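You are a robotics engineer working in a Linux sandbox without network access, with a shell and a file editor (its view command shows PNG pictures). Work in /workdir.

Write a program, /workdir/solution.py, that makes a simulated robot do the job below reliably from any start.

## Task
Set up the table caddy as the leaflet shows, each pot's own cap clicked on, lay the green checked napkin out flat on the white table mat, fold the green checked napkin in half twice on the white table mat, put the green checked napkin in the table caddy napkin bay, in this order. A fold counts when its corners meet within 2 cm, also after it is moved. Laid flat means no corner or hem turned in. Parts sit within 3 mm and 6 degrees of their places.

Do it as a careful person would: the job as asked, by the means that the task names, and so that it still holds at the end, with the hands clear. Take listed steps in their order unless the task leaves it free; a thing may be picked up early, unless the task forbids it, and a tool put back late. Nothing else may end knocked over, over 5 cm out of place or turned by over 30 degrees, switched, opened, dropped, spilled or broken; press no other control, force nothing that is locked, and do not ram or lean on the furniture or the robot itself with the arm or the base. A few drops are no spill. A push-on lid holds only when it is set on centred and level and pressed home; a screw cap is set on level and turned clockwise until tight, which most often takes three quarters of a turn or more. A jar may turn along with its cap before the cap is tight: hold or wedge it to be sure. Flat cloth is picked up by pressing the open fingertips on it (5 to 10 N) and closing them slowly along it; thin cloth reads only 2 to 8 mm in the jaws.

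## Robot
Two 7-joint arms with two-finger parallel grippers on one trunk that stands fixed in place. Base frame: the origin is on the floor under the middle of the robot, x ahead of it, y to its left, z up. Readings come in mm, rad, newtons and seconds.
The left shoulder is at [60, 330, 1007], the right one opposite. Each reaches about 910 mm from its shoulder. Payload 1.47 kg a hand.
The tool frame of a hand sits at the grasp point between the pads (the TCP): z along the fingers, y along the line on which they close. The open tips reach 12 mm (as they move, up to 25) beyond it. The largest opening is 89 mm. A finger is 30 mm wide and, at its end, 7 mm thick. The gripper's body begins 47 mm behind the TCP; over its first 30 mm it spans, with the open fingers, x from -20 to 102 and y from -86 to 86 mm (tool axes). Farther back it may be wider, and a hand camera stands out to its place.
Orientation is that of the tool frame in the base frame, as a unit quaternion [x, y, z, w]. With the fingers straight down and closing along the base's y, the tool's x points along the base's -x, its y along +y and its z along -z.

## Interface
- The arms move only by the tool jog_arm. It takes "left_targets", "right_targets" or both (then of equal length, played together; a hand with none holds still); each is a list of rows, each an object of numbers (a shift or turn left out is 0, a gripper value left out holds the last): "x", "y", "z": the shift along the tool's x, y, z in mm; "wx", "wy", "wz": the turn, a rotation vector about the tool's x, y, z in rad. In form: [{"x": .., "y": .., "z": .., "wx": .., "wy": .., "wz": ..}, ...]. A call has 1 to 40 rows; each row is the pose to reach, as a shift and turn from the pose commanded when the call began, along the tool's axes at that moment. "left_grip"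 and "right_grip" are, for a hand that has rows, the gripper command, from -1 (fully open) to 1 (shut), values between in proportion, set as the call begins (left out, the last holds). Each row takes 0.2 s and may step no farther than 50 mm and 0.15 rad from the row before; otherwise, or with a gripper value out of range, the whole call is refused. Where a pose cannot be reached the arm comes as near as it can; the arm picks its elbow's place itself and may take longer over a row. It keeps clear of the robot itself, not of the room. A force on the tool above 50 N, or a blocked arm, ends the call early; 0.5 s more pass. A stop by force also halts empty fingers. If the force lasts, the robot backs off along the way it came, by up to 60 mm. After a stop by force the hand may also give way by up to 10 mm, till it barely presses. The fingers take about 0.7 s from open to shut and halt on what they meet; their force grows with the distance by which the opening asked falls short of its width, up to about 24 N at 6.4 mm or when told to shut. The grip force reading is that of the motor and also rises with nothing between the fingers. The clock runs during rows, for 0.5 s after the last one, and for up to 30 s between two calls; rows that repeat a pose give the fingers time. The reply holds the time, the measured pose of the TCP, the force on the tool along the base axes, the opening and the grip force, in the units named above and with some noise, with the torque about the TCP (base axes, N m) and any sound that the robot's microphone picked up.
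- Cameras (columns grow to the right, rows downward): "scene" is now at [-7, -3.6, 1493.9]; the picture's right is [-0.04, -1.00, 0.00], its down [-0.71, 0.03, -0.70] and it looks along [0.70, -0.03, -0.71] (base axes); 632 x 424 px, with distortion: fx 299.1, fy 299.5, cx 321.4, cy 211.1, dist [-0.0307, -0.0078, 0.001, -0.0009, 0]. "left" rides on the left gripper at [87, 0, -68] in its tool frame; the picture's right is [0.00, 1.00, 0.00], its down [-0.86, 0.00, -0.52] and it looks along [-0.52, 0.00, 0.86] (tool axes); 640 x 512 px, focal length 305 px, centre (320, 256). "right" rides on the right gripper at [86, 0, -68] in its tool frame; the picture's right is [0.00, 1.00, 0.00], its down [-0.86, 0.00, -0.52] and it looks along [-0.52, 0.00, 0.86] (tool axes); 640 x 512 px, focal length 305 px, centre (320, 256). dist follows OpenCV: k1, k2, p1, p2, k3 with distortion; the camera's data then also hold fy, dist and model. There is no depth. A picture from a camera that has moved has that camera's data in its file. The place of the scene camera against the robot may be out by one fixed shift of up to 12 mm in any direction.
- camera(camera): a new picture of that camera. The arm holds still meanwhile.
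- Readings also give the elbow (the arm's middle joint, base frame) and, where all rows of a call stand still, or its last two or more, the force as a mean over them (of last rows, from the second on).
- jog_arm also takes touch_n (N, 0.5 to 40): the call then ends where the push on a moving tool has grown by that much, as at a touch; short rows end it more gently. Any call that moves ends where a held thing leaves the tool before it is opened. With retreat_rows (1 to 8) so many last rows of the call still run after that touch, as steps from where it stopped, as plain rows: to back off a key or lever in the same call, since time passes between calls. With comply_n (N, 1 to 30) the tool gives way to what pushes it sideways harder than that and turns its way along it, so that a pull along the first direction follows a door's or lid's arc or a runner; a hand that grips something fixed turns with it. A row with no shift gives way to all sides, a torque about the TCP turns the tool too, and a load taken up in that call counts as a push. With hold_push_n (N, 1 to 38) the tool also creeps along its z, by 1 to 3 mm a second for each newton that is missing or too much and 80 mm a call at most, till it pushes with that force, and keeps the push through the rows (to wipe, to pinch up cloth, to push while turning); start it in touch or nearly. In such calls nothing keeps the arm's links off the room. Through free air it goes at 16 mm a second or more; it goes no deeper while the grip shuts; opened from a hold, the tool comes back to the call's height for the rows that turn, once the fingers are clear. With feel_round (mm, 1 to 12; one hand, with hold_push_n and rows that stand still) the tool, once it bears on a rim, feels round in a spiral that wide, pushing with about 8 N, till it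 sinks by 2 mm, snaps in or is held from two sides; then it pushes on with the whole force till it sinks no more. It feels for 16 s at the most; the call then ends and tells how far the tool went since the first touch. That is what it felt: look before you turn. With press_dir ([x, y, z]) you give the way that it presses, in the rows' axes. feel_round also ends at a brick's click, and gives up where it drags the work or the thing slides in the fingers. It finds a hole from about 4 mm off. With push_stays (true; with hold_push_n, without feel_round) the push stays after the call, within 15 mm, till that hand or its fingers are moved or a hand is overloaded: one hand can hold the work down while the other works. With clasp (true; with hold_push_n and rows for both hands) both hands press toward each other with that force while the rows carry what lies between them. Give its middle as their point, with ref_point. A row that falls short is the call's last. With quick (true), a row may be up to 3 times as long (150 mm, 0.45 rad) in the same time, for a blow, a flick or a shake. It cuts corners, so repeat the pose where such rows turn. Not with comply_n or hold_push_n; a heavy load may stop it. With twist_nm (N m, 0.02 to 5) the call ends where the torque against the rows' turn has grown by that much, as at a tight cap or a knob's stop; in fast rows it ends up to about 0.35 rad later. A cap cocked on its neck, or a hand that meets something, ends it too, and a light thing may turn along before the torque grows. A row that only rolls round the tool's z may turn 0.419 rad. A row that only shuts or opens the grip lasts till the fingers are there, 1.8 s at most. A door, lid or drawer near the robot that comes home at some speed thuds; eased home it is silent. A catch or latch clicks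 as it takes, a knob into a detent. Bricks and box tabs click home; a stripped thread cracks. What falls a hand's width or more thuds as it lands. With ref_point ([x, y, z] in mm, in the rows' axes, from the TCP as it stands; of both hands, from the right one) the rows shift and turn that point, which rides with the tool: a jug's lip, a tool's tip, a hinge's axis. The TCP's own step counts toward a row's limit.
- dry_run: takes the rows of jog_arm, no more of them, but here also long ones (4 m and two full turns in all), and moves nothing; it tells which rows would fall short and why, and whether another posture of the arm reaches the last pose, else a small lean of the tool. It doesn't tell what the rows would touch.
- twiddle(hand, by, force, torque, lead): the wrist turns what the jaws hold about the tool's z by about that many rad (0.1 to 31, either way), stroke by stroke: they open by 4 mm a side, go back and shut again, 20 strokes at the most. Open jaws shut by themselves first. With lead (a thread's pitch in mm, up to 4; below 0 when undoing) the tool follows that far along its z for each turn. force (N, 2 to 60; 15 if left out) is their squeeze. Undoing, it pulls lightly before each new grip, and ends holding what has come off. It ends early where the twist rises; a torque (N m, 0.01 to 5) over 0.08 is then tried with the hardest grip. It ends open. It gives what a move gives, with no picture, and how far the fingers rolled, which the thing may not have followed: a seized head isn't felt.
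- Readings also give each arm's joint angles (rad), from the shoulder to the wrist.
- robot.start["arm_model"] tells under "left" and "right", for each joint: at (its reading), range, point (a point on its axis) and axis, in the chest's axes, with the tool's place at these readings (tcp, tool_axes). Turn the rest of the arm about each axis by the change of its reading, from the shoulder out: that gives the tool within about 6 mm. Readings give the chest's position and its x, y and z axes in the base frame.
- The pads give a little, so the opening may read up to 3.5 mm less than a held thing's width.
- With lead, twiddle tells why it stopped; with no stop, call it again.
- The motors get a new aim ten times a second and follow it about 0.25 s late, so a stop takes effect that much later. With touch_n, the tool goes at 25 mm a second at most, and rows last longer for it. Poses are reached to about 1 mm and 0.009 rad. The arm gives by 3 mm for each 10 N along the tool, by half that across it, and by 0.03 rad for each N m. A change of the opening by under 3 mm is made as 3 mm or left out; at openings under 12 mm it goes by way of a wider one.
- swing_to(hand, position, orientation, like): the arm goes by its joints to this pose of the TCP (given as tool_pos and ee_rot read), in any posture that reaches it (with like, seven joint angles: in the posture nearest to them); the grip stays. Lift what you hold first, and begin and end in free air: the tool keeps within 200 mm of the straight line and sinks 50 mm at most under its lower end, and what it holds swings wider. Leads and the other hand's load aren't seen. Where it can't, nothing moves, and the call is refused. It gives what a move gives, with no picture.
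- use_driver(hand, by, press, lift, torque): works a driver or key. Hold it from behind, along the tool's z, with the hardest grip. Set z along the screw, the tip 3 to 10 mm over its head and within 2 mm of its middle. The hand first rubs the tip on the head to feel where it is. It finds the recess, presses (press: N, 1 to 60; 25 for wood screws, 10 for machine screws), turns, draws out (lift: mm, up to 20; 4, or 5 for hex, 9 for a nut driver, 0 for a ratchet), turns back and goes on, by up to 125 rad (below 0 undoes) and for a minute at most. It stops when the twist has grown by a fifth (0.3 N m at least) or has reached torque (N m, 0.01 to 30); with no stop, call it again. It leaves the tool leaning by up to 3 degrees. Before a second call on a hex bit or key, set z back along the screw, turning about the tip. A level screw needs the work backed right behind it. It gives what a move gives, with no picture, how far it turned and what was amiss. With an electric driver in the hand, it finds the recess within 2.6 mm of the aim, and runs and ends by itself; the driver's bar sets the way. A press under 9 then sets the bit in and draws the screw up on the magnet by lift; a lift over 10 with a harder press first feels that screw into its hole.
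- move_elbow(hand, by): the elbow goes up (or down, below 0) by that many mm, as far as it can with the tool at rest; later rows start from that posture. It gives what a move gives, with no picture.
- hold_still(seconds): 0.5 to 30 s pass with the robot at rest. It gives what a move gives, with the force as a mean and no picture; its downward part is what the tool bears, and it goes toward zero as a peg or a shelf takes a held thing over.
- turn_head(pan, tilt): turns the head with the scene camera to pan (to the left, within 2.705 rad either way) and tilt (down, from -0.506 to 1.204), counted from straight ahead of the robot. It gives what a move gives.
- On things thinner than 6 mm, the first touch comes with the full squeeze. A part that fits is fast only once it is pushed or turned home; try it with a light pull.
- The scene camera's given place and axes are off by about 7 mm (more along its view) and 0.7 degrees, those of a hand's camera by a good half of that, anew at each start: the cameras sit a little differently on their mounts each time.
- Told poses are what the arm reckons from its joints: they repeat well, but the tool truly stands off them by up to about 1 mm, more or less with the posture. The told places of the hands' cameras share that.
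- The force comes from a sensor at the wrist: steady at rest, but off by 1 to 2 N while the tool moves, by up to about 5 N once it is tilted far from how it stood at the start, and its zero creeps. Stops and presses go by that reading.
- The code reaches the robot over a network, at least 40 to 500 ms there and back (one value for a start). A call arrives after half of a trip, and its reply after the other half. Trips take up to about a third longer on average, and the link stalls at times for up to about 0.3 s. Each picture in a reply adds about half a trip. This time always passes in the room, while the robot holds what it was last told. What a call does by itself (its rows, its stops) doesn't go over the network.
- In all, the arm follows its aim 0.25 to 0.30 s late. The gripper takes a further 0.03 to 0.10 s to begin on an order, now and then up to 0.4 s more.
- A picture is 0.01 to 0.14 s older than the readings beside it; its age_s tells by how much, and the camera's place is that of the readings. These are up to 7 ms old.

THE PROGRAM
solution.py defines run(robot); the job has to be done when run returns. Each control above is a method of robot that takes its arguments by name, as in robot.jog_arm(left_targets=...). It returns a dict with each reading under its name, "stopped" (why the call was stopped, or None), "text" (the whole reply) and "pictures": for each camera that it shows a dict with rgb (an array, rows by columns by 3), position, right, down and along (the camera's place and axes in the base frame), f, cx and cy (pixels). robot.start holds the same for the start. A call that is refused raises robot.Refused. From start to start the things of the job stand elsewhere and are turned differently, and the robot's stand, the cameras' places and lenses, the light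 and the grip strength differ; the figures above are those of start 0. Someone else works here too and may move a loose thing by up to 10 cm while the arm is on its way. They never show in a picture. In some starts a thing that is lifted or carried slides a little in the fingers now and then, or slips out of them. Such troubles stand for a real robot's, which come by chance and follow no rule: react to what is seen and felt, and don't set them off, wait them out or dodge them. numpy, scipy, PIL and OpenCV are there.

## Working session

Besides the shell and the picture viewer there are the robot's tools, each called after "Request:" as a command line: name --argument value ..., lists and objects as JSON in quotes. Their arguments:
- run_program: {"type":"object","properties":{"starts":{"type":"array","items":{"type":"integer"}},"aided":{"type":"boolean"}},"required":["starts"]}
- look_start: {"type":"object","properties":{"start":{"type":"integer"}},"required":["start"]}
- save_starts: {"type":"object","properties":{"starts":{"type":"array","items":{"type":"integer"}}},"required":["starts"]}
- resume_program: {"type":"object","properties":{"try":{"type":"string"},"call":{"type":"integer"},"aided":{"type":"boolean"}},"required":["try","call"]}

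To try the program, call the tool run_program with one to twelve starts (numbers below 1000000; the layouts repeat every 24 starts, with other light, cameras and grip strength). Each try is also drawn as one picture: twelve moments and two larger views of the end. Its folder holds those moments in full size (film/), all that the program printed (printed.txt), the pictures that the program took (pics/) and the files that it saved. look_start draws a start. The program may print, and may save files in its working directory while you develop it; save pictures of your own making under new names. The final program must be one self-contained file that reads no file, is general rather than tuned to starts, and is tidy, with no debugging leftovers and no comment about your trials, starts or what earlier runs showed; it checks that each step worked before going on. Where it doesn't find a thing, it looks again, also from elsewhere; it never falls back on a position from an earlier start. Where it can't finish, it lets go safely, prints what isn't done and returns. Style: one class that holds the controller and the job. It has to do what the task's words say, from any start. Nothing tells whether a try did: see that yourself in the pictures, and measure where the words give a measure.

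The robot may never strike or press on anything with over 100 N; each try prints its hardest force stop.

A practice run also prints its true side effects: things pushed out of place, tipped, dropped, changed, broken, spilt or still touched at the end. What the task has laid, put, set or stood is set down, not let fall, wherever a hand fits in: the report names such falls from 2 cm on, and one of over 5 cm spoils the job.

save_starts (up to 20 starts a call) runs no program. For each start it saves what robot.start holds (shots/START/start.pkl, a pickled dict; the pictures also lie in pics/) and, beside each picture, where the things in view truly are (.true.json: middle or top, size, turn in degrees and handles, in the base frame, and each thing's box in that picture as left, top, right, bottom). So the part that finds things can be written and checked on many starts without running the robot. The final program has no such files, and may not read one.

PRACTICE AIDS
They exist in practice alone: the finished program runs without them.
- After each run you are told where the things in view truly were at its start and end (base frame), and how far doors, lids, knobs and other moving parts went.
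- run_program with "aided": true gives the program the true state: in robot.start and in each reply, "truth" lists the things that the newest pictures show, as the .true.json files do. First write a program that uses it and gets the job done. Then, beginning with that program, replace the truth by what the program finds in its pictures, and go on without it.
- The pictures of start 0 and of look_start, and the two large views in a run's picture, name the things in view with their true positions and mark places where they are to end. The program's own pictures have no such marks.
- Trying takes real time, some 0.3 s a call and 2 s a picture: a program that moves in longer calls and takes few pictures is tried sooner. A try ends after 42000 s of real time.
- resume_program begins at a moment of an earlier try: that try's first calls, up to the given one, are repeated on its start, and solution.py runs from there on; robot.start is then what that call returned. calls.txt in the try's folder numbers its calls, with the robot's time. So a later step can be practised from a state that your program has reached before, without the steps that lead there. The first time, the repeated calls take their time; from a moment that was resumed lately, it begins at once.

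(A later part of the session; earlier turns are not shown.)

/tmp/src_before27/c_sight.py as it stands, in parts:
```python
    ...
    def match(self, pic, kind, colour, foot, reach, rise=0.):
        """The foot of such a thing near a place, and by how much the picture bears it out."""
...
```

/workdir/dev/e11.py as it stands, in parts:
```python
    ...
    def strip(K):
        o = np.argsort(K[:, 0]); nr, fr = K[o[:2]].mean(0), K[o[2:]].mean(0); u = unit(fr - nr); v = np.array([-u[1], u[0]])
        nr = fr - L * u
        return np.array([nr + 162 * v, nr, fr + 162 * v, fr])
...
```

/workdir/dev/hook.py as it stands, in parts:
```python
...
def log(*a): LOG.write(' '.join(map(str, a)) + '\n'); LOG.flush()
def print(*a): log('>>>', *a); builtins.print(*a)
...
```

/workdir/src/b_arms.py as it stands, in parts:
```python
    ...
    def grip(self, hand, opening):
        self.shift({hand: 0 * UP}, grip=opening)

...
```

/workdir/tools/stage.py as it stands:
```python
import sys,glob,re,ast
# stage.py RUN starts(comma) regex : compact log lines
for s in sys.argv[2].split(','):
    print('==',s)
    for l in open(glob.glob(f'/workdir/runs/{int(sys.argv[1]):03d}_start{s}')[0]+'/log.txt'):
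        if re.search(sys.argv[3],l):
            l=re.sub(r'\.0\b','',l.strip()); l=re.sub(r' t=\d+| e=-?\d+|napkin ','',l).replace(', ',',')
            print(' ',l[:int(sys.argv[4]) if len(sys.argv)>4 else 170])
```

View /workdir/view/a.png

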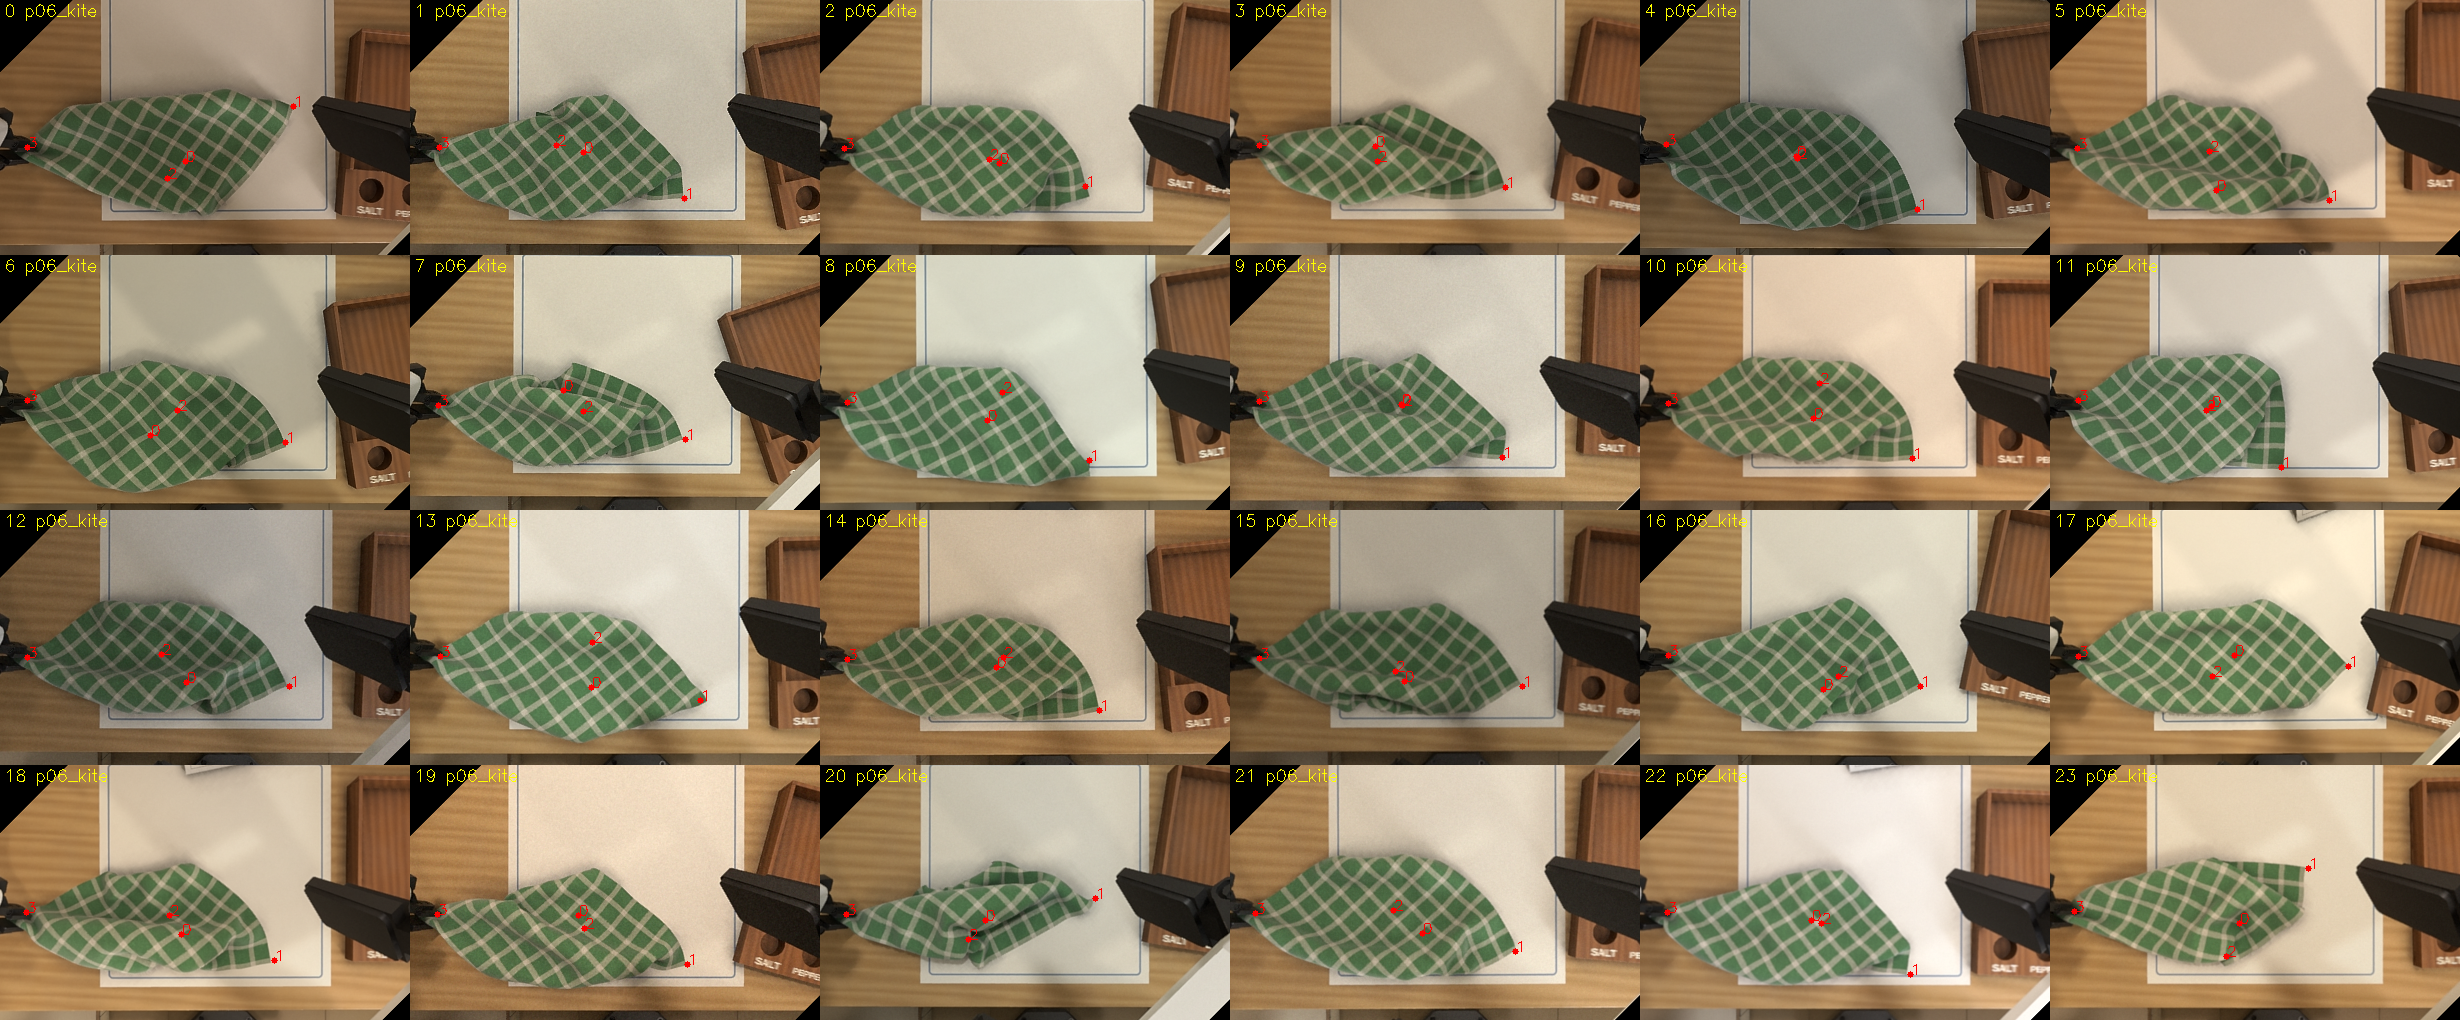

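```bash
cd /workdir && python3 tools/multi.py 28_22_18 8 0.46 470,900,-200,450 'kite'
```

```text
(no output)
```

View /workdir/view/a.png

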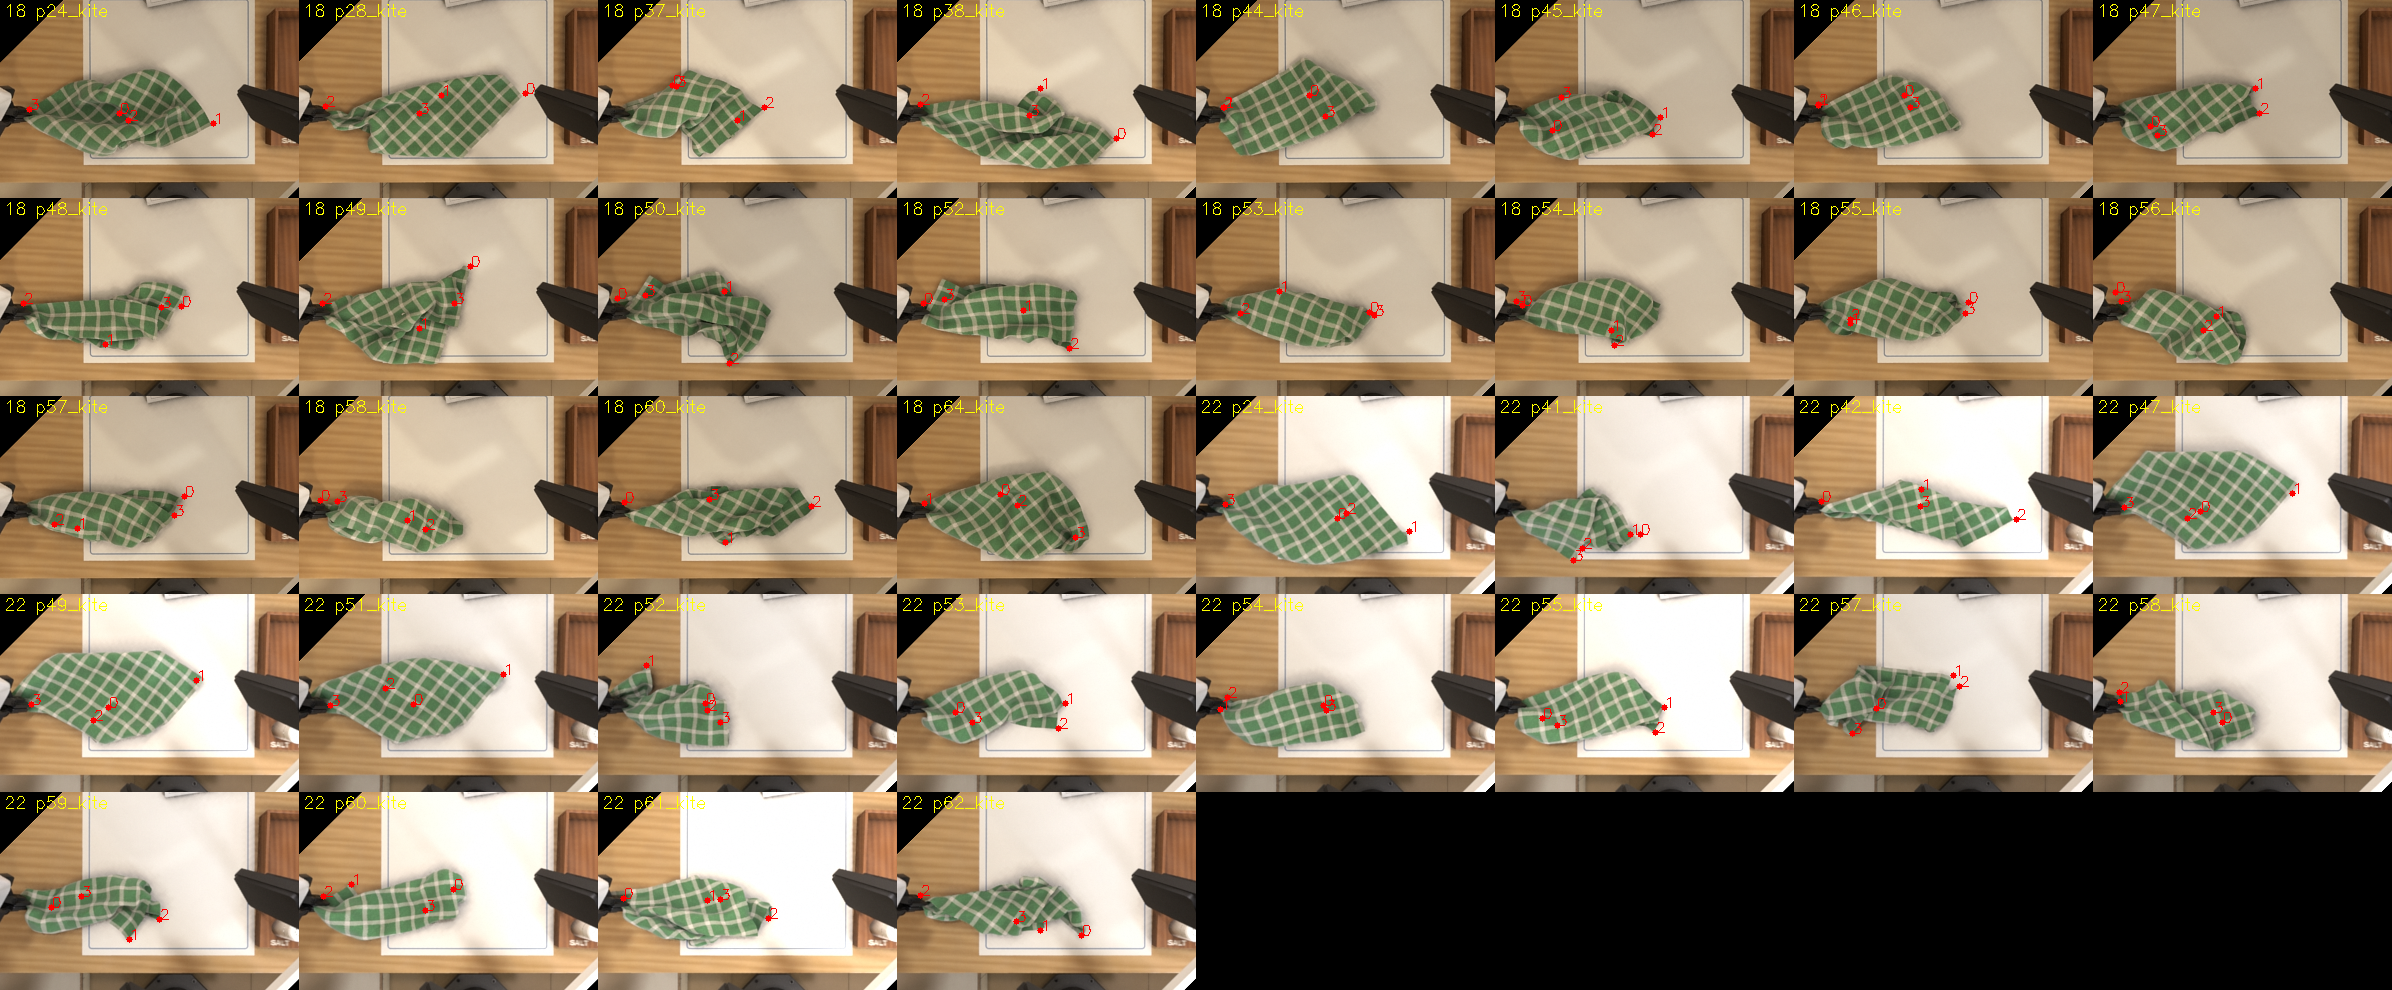

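```bash
cd /workdir && python3 tools/multi.py 28_12_13_14_15_17_18_19_20_21_22 10 0.43 470,930,-130,420 'mid^' 'laid^' 'flat^'; python3 tools/stage.py 28 18 'take_second|hold_up|STRETCH|napkin (mid|laid)' 200 | head -14
```

```text
== 18
  STRETCH 420 340
  mid [[595,151,741],[813,-65,742],[758,63,741],[856,323,763]] 0.62 777
  STRETCH 350 294
  laid [[496,-50,688],[779,-43,748],[749,276,741],[495,271,687]] 0.78 771
  STRETCH 420 357
  mid [[811,-90,754],[750,84,741],[863,337,768],[639,103,741]] 0.54 779
  STRETCH 350 299
  laid [[773,-84,741],[771,226,754],[495,269,694],[502,-50,687]] 0.84 754
  STRETCH 420 288
  mid [[792,-103,749],[894,24,752],[865,314,771],[583,154,741]] 0.71 772
  STRETCH 350 294
  laid [[772,-62,751],[767,255,754],[494,273,689],[491,-45,681]] 0.84 754
  STRETCH 420 324
```

View /workdir/view/a.png

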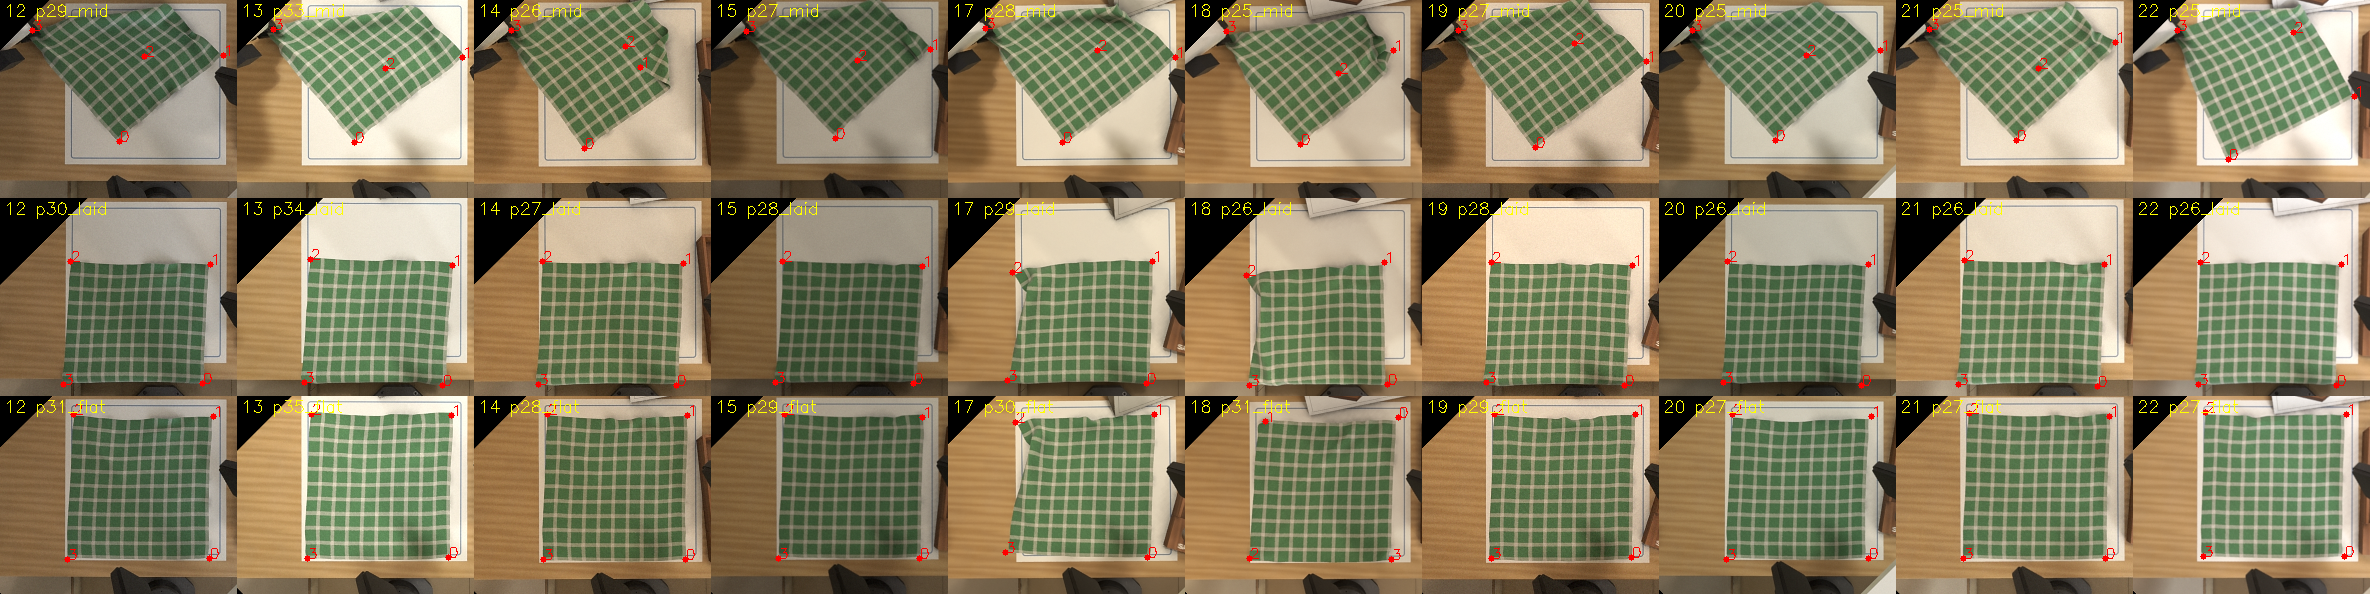

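```bash
cd /workdir && python3 tools/multi.py 28_13_16_17_19_20_21_18 8 0.65 510,930,-130,330 'flat'
```

```text
(no output)
```

View /workdir/view/a.png

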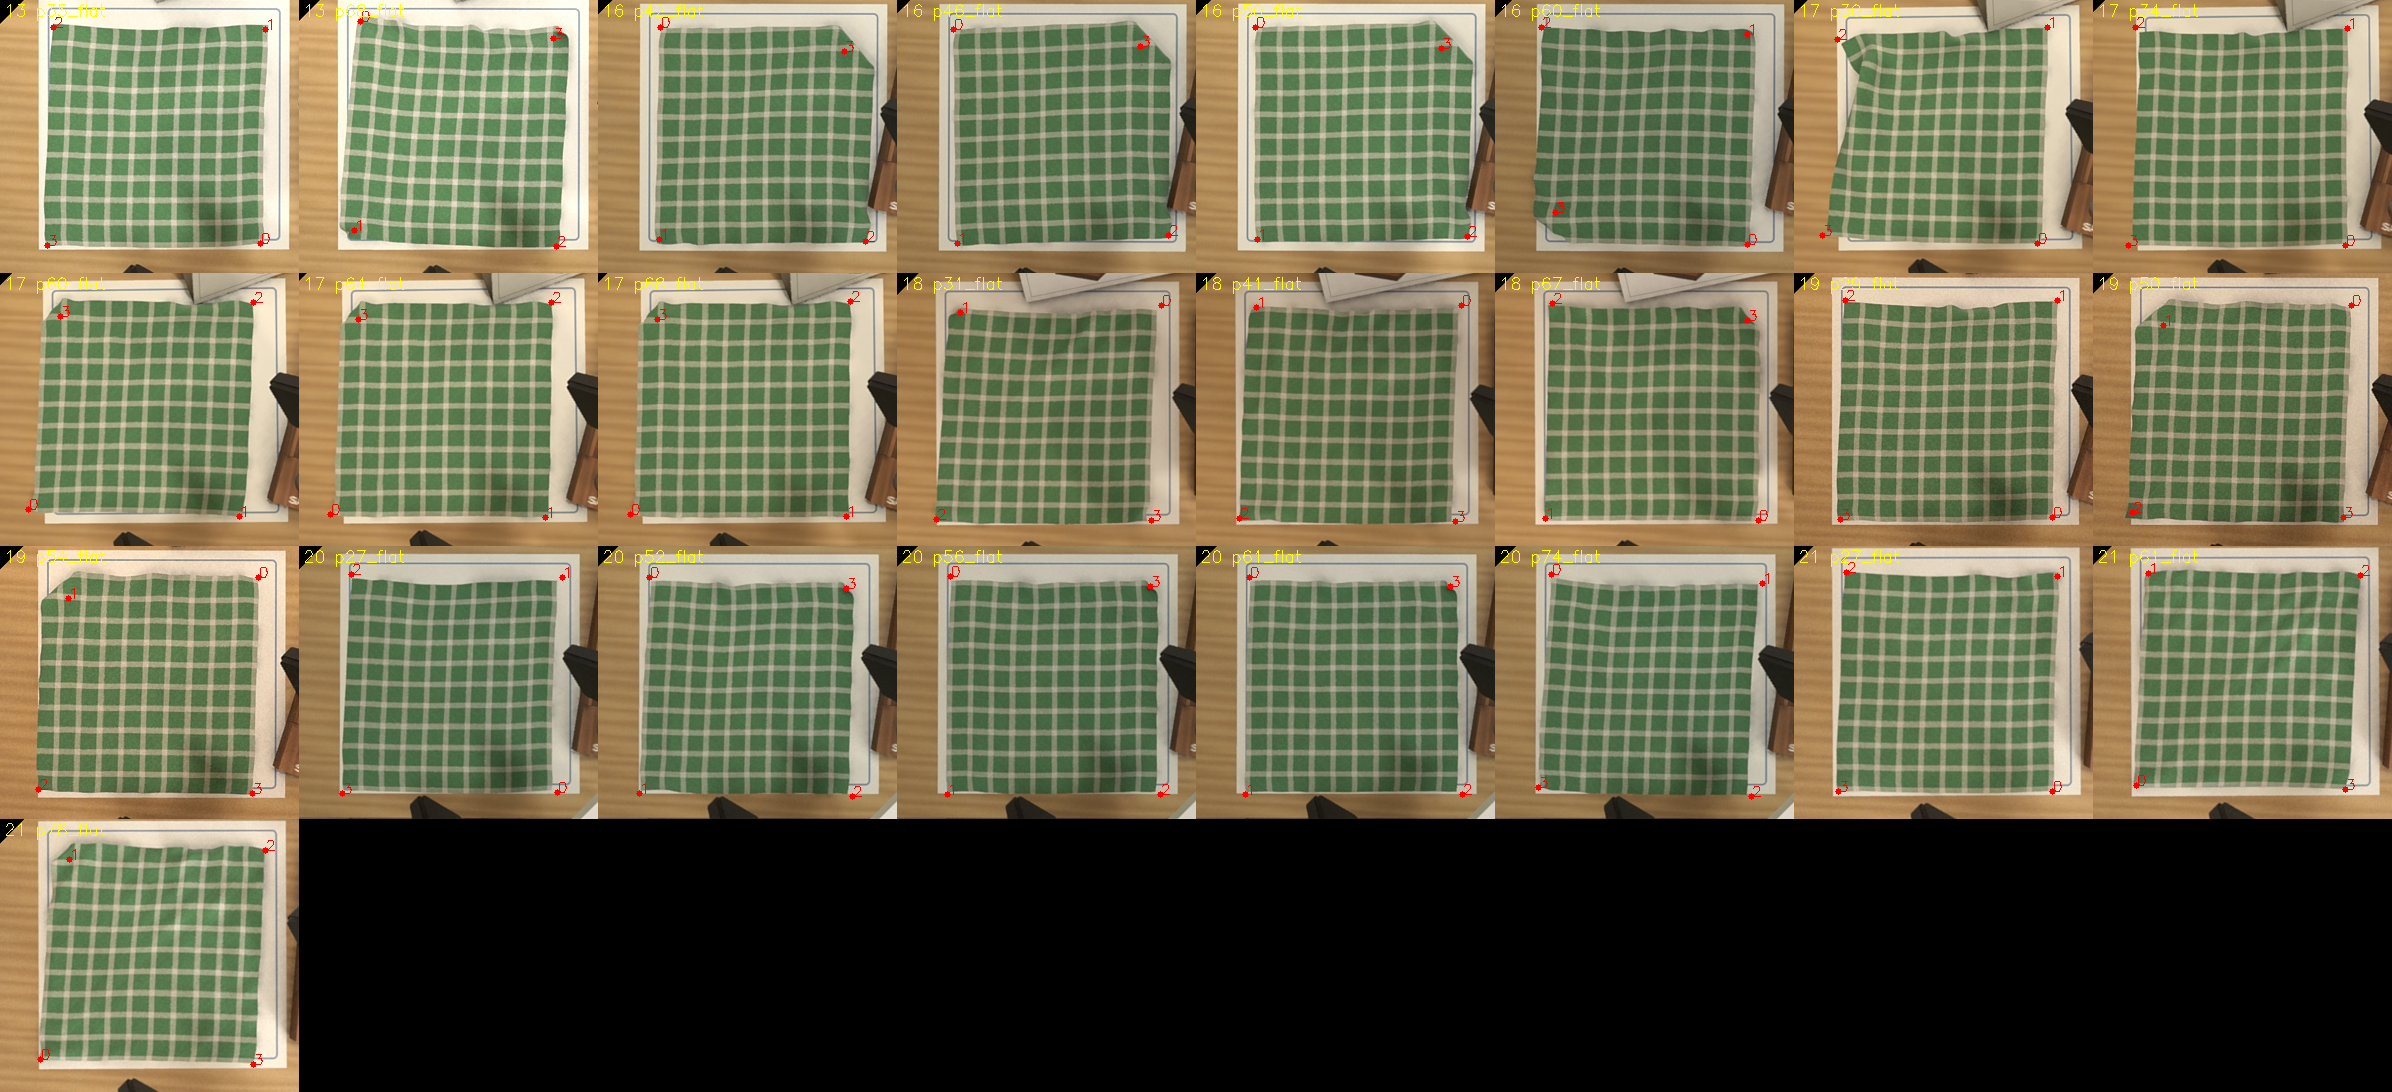

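```bash
cd /workdir
cat dev/c5.py; python3 - <<'E'
import glob,re,ast,numpy as np
for d in sorted(glob.glob('/workdir/runs/028_*'),key=lambda d:int(re.findall(r'\d+',d)[-1])):
    on=False; out=[]; K0=None
    for l in open(d+'/log.txt'):
        m=re.match(r'\s+napkin (\S+) (\[\[.*\]\]) (\S+) (\S+)',l)
        if m and m[1]=='fold2': on=True; out=[]
        if on and m:
            K=np.array(ast.literal_eval(m[2])); out.append(f"{m[1]}:{(K[1:]-K[0]).tolist()}".replace(' ','')+f'z{m[4]}')
            if m[1]=='end': print(d.split('start')[-1],*out); on=False
        if on and 'shift<scoop' in l: out.append(re.search(r'w=\S+',l)[0])
E
```

```text
# whole job, then the napkin once more out of the bay
def main(job):
    k = which(job.robot); G = globals(); G['BAY_SPLAY'] = (16, 24)[k % 2]
    log('   VAR', k, BAY_SPLAY)
    if type(job.robot).__name__ == 'Mock':
        job.park(LEFT); job.swing(RIGHT, job.view_from((660, -340, 1060), -70)); job.survey(); job.park(RIGHT)
        job.stretch = lambda most: (Dev.stretch(job, most), 300)[1]
    else:
        job.set_up_caddy()
    for rounds in (4, 3):
        log('   ROUND')
        try: job.attempt(job.do_napkin, rounds); log('   DONE')
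        except RuntimeError: job.let_go()
12 fold2:[[4.0,-1.0,-1.0],[1.0,-5.0,-2.0],[5.0,-4.0,-2.0]]z755.0 edge:[[5.0,-1.0,-1.0],[2.0,-5.0,-2.0],[7.0,-4.0,-2.0]]z755.0 w=3.5 put_in_bay:[[-2.0,2.0,-3.0],[-1.0,15.0,-3.0],[-1.0,16.0,-4.0]]z1020.0 end:[[-1.0,2.0,1.0],[6.0,8.0,2.0],[7.0,8.0,3.0]]z762.0
12 fold2:[[5.0,5.0,-1.0],[5.0,-5.0,-3.0],[2.0,-5.0,-3.0]]z754.0 edge:[[6.0,5.0,-1.0],[5.0,-4.0,-3.0],[2.0,-5.0,-3.0]]z754.0 w=3.5 put_in_bay:[[8.0,3.0,-8.0],[6.0,11.0,-13.0],[9.0,13.0,-8.0]]z1021.0 end:[[5.0,7.0,0.0],[1.0,10.0,3.0],[3.0,7.0,4.0]]z759.0
13 fold2:[[8.0,0.0,-2.0],[1.0,0.0,-3.0],[4.0,4.0,-3.0]]z754.0 edge:[[8.0,1.0,-2.0],[2.0,0.0,-3.0],[4.0,4.0,-3.0]]z752.0 w=4.0 put_in_bay:[[2.0,4.0,-11.0],[0.0,15.0,-10.0],[2.0,19.0,-4.0]]z1024.0 end:[[1.0,7.0,1.0],[7.0,10.0,1.0],[10.0,7.0,2.0]]z762.0
14 fold2:[[-1.0,3.0,-1.0],[5.0,0.0,-2.0],[8.0,2.0,-3.0]]z761.0 edge:[[-1.0,2.0,-1.0],[5.0,0.0,-2.0],[8.0,1.0,-3.0]]z761.0 w=3.1 put_in_bay:[[7.0,-25.0,-26.0],[3.0,-8.0,-31.0],[19.0,2.0,-30.0]]z1033.0 end:[[37.0,43.0,-12.0],[31.0,45.0,-12.0],[35.0,45.0,-11.0]]z769.0
17 fold2:[[0.0,-2.0,0.0],[6.0,-5.0,-1.0],[8.0,-7.0,-3.0]]z754.0 edge:[[0.0,-2.0,0.0],[7.0,-5.0,-1.0],[8.0,-7.0,-3.0]]z752.0 w=4.4 put_in_bay:[[1.0,1.0,-5.0],[4.0,0.0,-10.0],[8.0,7.0,-7.0]]z1020.0 end:[[3.0,4.0,1.0],[13.0,8.0,1.0],[11.0,7.0,2.0]]z763.0
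19 fold2:[[10.0,-1.0,-2.0],[5.0,-5.0,-2.0],[6.0,-4.0,-3.0]]z766.0 edge:[[11.0,-1.0,-2.0],[5.0,-5.0,-2.0],[6.0,-5.0,-3.0]]z765.0 w=3.2 put_in_bay:[[21.0,9.0,-14.0],[22.0,25.0,-14.0],[19.0,26.0,-5.0]]z1009.0 end:[[11.0,11.0,0.0],[12.0,13.0,0.0],[10.0,7.0,2.0]]z762.0
20 fold2:[[11.0,3.0,-2.0],[9.0,-1.0,-3.0],[11.0,2.0,-3.0]]z755.0 edge:[[12.0,4.0,-2.0],[10.0,-1.0,-3.0],[12.0,3.0,-3.0]]z749.0 w=11.2 put_in_bay:[[110.0,-62.0,-110.0],[83.0,40.0,-113.0],[-29.0,11.0,-5.0]]z1017.0 end:[[157.0,56.0,-6.0],[46.0,77.0,-7.0],[18.0,12.0,-1.0]]z791.0
21 fold2:[[1.0,-3.0,-1.0],[11.0,-2.0,-3.0],[13.0,-1.0,-3.0]]z757.0 edge:[[1.0,-2.0,-1.0],[11.0,-2.0,-3.0],[13.0,-1.0,-3.0]]z750.0 w=10.8 put_in_bay:[[1.0,12.0,-11.0],[6.0,23.0,-16.0],[3.0,28.0,-8.0]]z1016.0 end:[[15.0,17.0,0.0],[12.0,18.0,1.0],[12.0,13.0,2.0]]z769.0
22 fold2:[[6.0,2.0,-3.0],[7.0,-3.0,-4.0],[7.0,-2.0,-5.0]]z754.0 edge:[[6.0,3.0,-3.0],[8.0,-3.0,-4.0],[7.0,-1.0,-5.0]]z753.0 w=3.6 put_in_bay:[[5.0,8.0,-8.0],[5.0,13.0,-10.0],[6.0,13.0,-4.0]]z1020.0 end:[[2.0,4.0,1.0],[6.0,9.0,2.0],[8.0,5.0,3.0]]z762.0
```

```bash
cd /workdir && for s in 20 21 14; do awk '/napkin edge /{c++} c==1' runs/028_start$s/log.txt | head -16 | cut -c1-170; echo; done; grep -h "shift<scoop" runs/02[4-8]_*/log.txt | grep -o "w=[0-9.]*" | cut -c3- | sort -n | awk '{printf "%s ",$1}'; echo; grep -h "shift<pinch" runs/028_*/log.txt | grep -o "w=[0-9.]*" | cut -c3- | awk '$1<30{h[int($1)]++} END{for(i=0;i<30;i++) if(h[i]) printf "%d:%d ",i,h[i]}'
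```

```text
   napkin edge [[637.0, -29.0, 744.0], [649.0, -25.0, 742.0], [647.0, -30.0, 741.0], [649.0, -26.0, 741.0]] 0.26 749.0
   CORNERS [[[483, 133], [486, -37]], [[647, 136], [613, -32]]]
#192 t=457 swing<scoop r[487,50,859,98,48,18] w=88.8 Fz=0.3 e=-155
#193 t=459 move<scoop r[488,49,791,97,49,18] w=52.0 Fz=-0.1 e=-113
#194 t=462 move<scoop r[518,50,764,97,48,18] w=52.0 Fz=-0.1 e=-100
#195 t=464 shift<scoop r[518,50,764,97,48,18] w=11.2 Fz=-0.1 e=-100
#196 t=467 move<put_in_bay r[627,51,927,90,0,16] w=9.1 Fz=-0.3 e=-223
#197 t=470 move<put_in_bay r[685,-57,1001,-9,16,-3] w=1.9 Fz=-0.2 e=-205
   look p33_put_in_bay after #198
   napkin put_in_bay [[653.0, -38.0, 854.0], [763.0, -100.0, 744.0], [736.0, 2.0, 741.0], [624.0, -27.0, 849.0]] 0.12 1017.0
#199 t=477 move<put_in_bay r[763,-287,767,-13,20,25] w=1.9 Fz=0.1 e=-336
#200 t=480 move<put_in_bay r[761,-302,880,-12,21,24] w=30.1 Fz=-0.1 e=-335
#201 t=483 move<look_down r[681,-266,1007,45,15,21] w=88.3 Fz=-0.2 e=-332
   look p34_end after #202
   napkin end [[680.0, -157.0, 748.0], [837.0, -101.0, 742.0], [726.0, -80.0, 741.0], [698.0, -145.0, 747.0]] 0.34 791.0
   CORNERS [[[691, -42], [688, -271]], [[920, -75], [989, -60]]]

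   napkin edge [[633.0, -41.0, 744.0], [634.0, -43.0, 743.0], [644.0, -43.0, 741.0], [646.0, -42.0, 741.0]] 0.27 750.0
   CORNERS [[[488, 140], [481, -37]], [[632, 130], [644, -43]]]
#191 t=388 swing<scoop r[484,48,861,101,47,27] w=88.8 Fz=-0.4 e=-184
#192 t=389 move<scoop r[484,47,791,101,47,27] w=52.0 Fz=0.0 e=-130
#193 t=392 move<scoop r[515,48,765,101,47,27] w=52.0 Fz=-0.2 e=-116
#194 t=394 shift<scoop r[515,48,765,101,47,27] w=10.8 Fz=-0.4 e=-116
#195 t=396 move<put_in_bay r[625,48,928,90,0,24] w=2.9 Fz=-0.6 e=-316
#196 t=399 move<put_in_bay r[661,-69,1000,-6,24,-2] w=2.9 Fz=-0.4 e=-288
   look p33_put_in_bay after #197
   napkin put_in_bay [[607.0, -61.0, 853.0], [608.0, -49.0, 842.0], [613.0, -38.0, 837.0], [610.0, -33.0, 845.0]] 0.09 1016.0
#198 t=406 move<put_in_bay r[753,-289,767,-10,27,25] w=2.9 Fz=0.3 e=-470
#199 t=408 move<put_in_bay r[752,-307,879,-10,27,25] w=29.6 Fz=-0.4 e=-468
#200 t=410 move<look_down r[681,-269,1007,45,15,21] w=88.8 Fz=-0.2 e=-457
   look p34_end after #201
   napkin end [[661.0, -162.0, 747.0], [676.0, -145.0, 747.0], [673.0, -144.0, 748.0], [673.0, -149.0, 749.0]] 0.26 769.0
   CORNERS [[[670, -142], [669, -302]], [[845, -140], [835, -311]]]

   napkin edge [[636.0, -37.0, 744.0], [635.0, -35.0, 743.0], [641.0, -37.0, 742.0], [644.0, -36.0, 741.0]] 0.26 761.0
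   CORNERS [[[483, 131], [479, -38]], [[636, 129], [650, -41]]]
#198 t=382 swing<scoop r[487,46,860,98,49,19] w=88.7 Fz=-0.2 e=-158
#199 t=383 move<scoop r[486,45,789,97,49,18] w=52.0 Fz=0.1 e=-113
#200 t=386 move<scoop r[517,45,764,97,48,18] w=52.0 Fz=-0.1 e=-102
#201 t=387 shift<scoop r[517,45,764,97,48,18] w=3.1 Fz=0.0 e=-102
#202 t=389 move<put_in_bay r[627,46,927,90,0,16] w=3.1 Fz=-0.1 e=-229
#203 t=392 move<put_in_bay r[607,-69,1000,5,12,-1] w=3.1 Fz=-0.4 e=-252
   look p34_put_in_bay after #204
   napkin put_in_bay [[538.0, -47.0, 887.0], [545.0, -72.0, 861.0], [541.0, -55.0, 856.0], [557.0, -45.0, 857.0]] 0.08 1033.0
#205 t=398 move<put_in_bay r[740,-272,768,2,14,29] w=3.1 Fz=0.0 e=-341
#206 t=401 move<put_in_bay r[739,-288,879,2,14,29] w=30.3 Fz=-0.3 e=-345
#207 t=402 move<look_down r[681,-249,1007,45,15,21] w=88.7 Fz=0.2 e=-329
   look p35_end after #208
   napkin end [[626.0, -187.0, 759.0], [663.0, -144.0, 747.0], [657.0, -142.0, 747.0], [661.0, -142.0, 748.0]] 0.28 769.0
   CORNERS [[[643, -180], [670, -308]], [[825, -134], [833, -301]]]

0.0 0.0 0.0 1.6 1.7 1.9 1.9 1.9 1.9 1.9 1.9 1.9 1.9 1.9 1.9 1.9 1.9 1.9 1.9 1.9 1.9 2.0 2.0 2.0 2.0 2.0 2.0 2.0 2.0 2.0 2.0 2.0 2.0 2.0 2.0 2.0 2.0 2.0 2.0 2.0 2.0 2.0 2.0 2.0 2.0 2.0 2.0 2.0 2.0 2.0 2.0 2.0 2.0 2.0 2.0 2.0 2.0 2.0 2.0 2.0 2.0 2.0 2.0 2.0 2.0 2.0 2.0 2.0 2.0 2.0 2.0 2.0 2.0 2.1 2.1 2.1 2.1 2.1 2.1 2.1 2.1 2.1 2.1 2.1 2.3 2.3 2.4 2.4 2.4 2.4 2.4 2.4 2.4 2.5 2.7 2.8 2.9 3.1 3.1 3.1 3.2 3.2 3.2 3.2 3.2 3.2 3.2 3.2 3.2 3.2 3.2 3.3 3.3 3.3 3.5 3.5 3.6 3.6 3.6 3.7 3.7 4.0 4.1 4.2 4.4 5.2 5.9 10.8 11.1 11.2 11.6 12.0 12.0 12.5 13.3 13.3 
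0:7 1:54 2:377 3:83 4:26 5:5 6:12 7:11 8:5 9:7 10:3 11:10 12:18 
```

```bash
cd /workdir && python3 tools/multi.py 28_12_13_14_17_19_20_21_22 8 1.5 470,690,-60,150 'edge.pkl^' ; ls runs/028_start20/*edge*; python3 tools/multi.py 28_13_14_17_19_20_21_22 7 1.6 460,680,-60,160 '_edge.p^'
```

```text
runs/028_start20/p30_edge2.pkl
runs/028_start20/p32_edge.pkl
```

View /workdir/view/a.png

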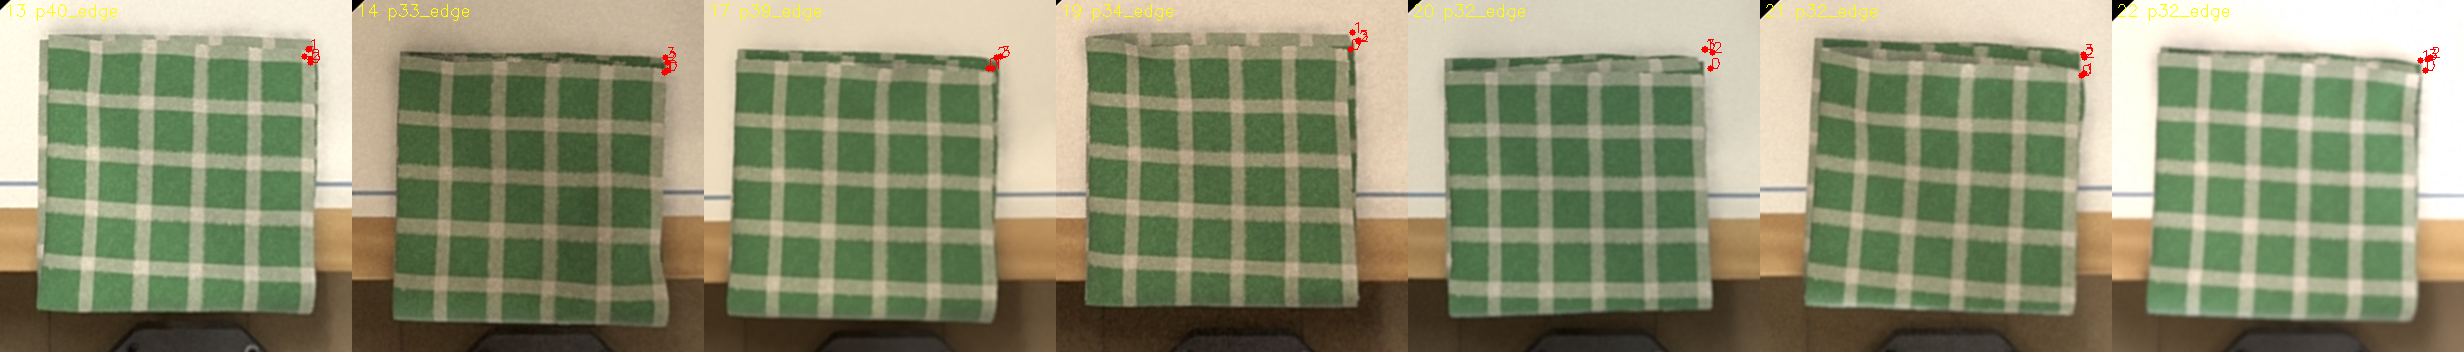

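```bash
cd /workdir && python3 - <<'E'
import glob,re,ast,numpy as np
for r in (24,25,26):
  for d in sorted(glob.glob(f'/workdir/runs/0{r}_*'),key=lambda d:int(re.findall(r'\d+',d)[-1])):
    on=False; out=[]; var=''
    for l in open(d+'/log.txt'):
        if 'VAR' in l: var=l.strip()[4:]
        m=re.match(r'\s+napkin (\S+) (\[\[.*\]\]) (\S+) (\S+)',l)
        if m and 'fold2' in m[1] and not on: on=True; out=[]
        if on and m:
            K=np.array(ast.literal_eval(m[2])).astype(int); D=np.linalg.norm(K[:,None]-K[None],axis=2).max()
            out.append(f"{m[1]}:"+(f"{(K[1:,:2]-K[0,:2]).tolist()}".replace(' ','') if 'fold2' in m[1] and len(out)==0 else f'{D:.0f}')+f'z{float(m[4]):.0f}')
        if on and 'shift<scoop' in l: out.append(re.search(r'w=\S+',l)[0])
    if out: print(r,d.split('start')[-1],var,*out)
E
```

```text
24 0 0 lay 0 1 19.0 760 24 fold2:[[5,2],[7,-3],[6,-3]]z755 edge:9z754 w=3.6 Sscoop:7z776 put_in_bay:42z1007 Sput_in_bay:7z788 end:7z758
24 1 1 lay 1 2 19.0 759 14 fold2:[[-1,7],[17,-7],[17,-6]]z757 edge:24z757 w=13.3 Sscoop:24z777 put_in_bay:209z1006 Sput_in_bay:228z806 end:228z804
24 2 2 lay 2 3 22.0 760 24 fold2:[[15,3],[14,1],[16,3]]z756 edge:17z750 w=12.0 Sscoop:17z777 put_in_bay:203z1007 Sput_in_bay:227z821 end:228z820
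24 3 3 lay 3 0 22.0 759 14 fold2:[[-1,-5],[12,-4],[11,-4]]z762 edge:13z762 w=3.2 Sscoop:10z778 put_in_bay:40z1014 Sput_in_bay:6z789 end:7z759
24 4 4 lay 0 2 19.0 760 24 fold2:[[1,3],[15,6],[15,7]]z757 edge:16z753 w=3.2 Sscoop:12z778 put_in_bay:40z1007 Sput_in_bay:10z785 end:10z762
24 5 5 lay 1 3 19.0 759 14 fold2:[[2,0],[9,-2],[12,0]]z756 edge:13z753 w=3.1 Sscoop:8z775 put_in_bay:36z1014 Sput_in_bay:36z786 end:37z780
24 6 6 lay 2 0 22.0 760 24 fold2:[[13,1],[15,-3],[16,-1]]z757 edge:17z755 w=12.0 Sscoop:16z778 put_in_bay:53z1023 Sput_in_bay:37z794 end:36z781
24 7 7 lay 3 1 22.0 759 14 fold2:[[1,-3],[13,-2],[14,1]]z757 edge:15z757 w=3.3 Sscoop:13z783 put_in_bay:39z1010 Sput_in_bay:47z790 end:47z769
24 8 8 lay 0 3 19.0 760 24 fold2:[[-1,-1],[18,-3],[16,-1]]z760 edge:20z760 w=3.2 Sscoop:20z777 put_in_bay:75z1021 Sput_in_bay:47z793 end:47z777
24 11 11 lay 3 2 22.0 759 14 fold2:[[15,2],[21,-2],[24,-1]]z757 edge:24z752 w=2.7 Sscoop:24z778 put_in_bay:48z1011 Sput_in_bay:33z787 end:33z765
25 12 0 28 83 22.0 fold2:[[2,-1],[-2,0],[2,0]]z764 edge:5z768 w=3.2 Sscoop:16z777 put_in_bay:145z1018 Sput_in_bay:146z788 end:148z760
25 13 1 23 83 22.0 fold2:[[2,-15],[-12,-17],[-14,-16]]z769 edge:23z769 w=2.4 Sscoop:23z776 put_in_bay:211z1014 Sput_in_bay:185z789 end:191z789
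25 14 2 18 83 22.0 fold2:[[6,0],[-19,-16],[-16,-14]]z758 edge:30z768 w=1.7 Sscoop:28z763
25 15 3 28 60 22.0 fold2:[[2,-2],[2,-4],[5,-3]]z753 edge:13z782 w=3.7 Sscoop:19z776 put_in_bay:147z1022 Sput_in_bay:121z787 end:123z764
25 16 4 23 60 22.0 fold2:[[2,6],[-5,-17],[1,-13]]z763 edge:24z776 w=5.9 Sscoop:26z786 put_in_bay:31z1029 Sput_in_bay:33z799 end:35z774
25 17 5 18 60 22.0 fold2:[[7,3],[-18,-3],[-14,-2]]z759 edge:25z783 w=2.0 Sscoop:24z767 put_in_bay:296z988 Sput_in_bay:318z805 end:317z804
25 18 6 28 83 25.0 fold2:[[4,0],[0,-3],[3,0]]z767 edge:5z761 w=3.3 Sscoop:7z783 put_in_bay:34z1028 Sput_in_bay:7z796 end:7z762
25 19 7 23 83 25.0 fold2:[[10,1],[-2,-2],[-1,-1]]z758 edge:12z767 w=2.9 Sscoop:11z778 put_in_bay:126z1023 Sput_in_bay:127z789 end:129z767
25 20 8 18 83 25.0 fold2:[[3,5],[-6,-17],[-8,-15]]z759 edge:26z770 w=1.9 Sscoop:25z773 put_in_bay:264z1007
25 21 9 28 60 25.0 fold2:[[9,4],[4,0],[8,2]]z753 edge:11z780 w=5.2 Sscoop:13z781 put_in_bay:123z1010 Sput_in_bay:122z782 end:127z771
25 22 10 23 60 25.0 fold2:[[2,2],[1,1],[5,4]]z765 edge:9z775 w=3.2 Sscoop:20z778 put_in_bay:22z1029 Sput_in_bay:20z789 end:18z760
25 23 11 18 60 25.0 fold2:[[2,-5],[-17,-15],[-16,-14]]z758 edge:23z775 w=3.2 Sscoop:20z771 put_in_bay:42z1004 Sput_in_bay:138z803 end:138z803
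26 0 0 False 23.0 44 fold2:[[-2,4],[-3,-2],[-3,-1]]z759 edge:5z758 w=4.1 Sscoop:5z775 put_in_bay:25z1013 Sput_in_bay:5z785 end:5z759
26 1 1 False 26.0 44 fold2:[[12,0],[-1,-15],[5,-13]]z762 edge:20z757 w=3.7 Sscoop:22z778 put_in_bay:37z1015 Sput_in_bay:13z792 end:13z759
26 2 2 True 27.0 44 fold2:[[14,3],[-5,-12],[1,-10]]z767 edge:25z766 w=2.8 Sscoop:24z771 put_in_bay:114z1010 Sput_in_bay:114z779 end:118z765
26 3 3 False 23.0 44 fold2:[[9,1],[4,0],[9,1]]z765 edge:10z762 w=3.2 Sscoop:10z777 put_in_bay:33z1015 Sput_in_bay:30z789 end:30z776
26 4 4 False 26.0 44 fold2:[[13,1],[-3,-16],[3,-13]]z767 edge:24z760 w=3.2 Sscoop:25z778 put_in_bay:34z1019 Sput_in_bay:13z794 end:13z763
26 5 5 True 27.0 44 fold2:[[6,0],[3,-2],[4,-1]]z753 edge:7z760 w=3.1 Sscoop:8z778 put_in_bay:35z1028 Sput_in_bay:11z792 end:4z762
26 6 6 False 23.0 24 fold2:[[11,4],[-2,-3],[3,0]]z764 edge:14z764 w=3.2 Sscoop:14z775 put_in_bay:14z1017 Sput_in_bay:6z788 end:6z758
26 7 7 False 26.0 24 fold2:[[11,1],[-8,-13],[-3,-11]]z764 edge:23z756 w=3.3 Sscoop:23z779 put_in_bay:30z1018 Sput_in_bay:15z795 end:15z766
26 8 8 True 27.0 24 fold2:[[10,-1],[0,-3],[3,-2]]z753 edge:10z751 w=13.3 Sscoop:11z789 put_in_bay:25z1036 Sput_in_bay:21z806 end:17z780
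26 9 9 False 23.0 24 fold2:[[-2,9],[2,-5],[6,-4]]z765 edge:17z763 w=3.6 Sscoop:16z778 put_in_bay:40z1018 Sput_in_bay:37z789 end:37z777
26 10 10 False 26.0 24 fold2:[[5,-3],[3,-2],[6,1]]z754 edge:8z750 w=3.2 Sscoop:5z780 put_in_bay:29z1013 Sput_in_bay:64z802 end:64z799
26 11 11 True 27.0 24 fold2:[[4,0],[8,-1],[12,-1]]z754 edge:14z753 w=4.2 Sscoop:30z785 put_in_bay:59z1035 Sput_in_bay:34z807 end:13z773
```

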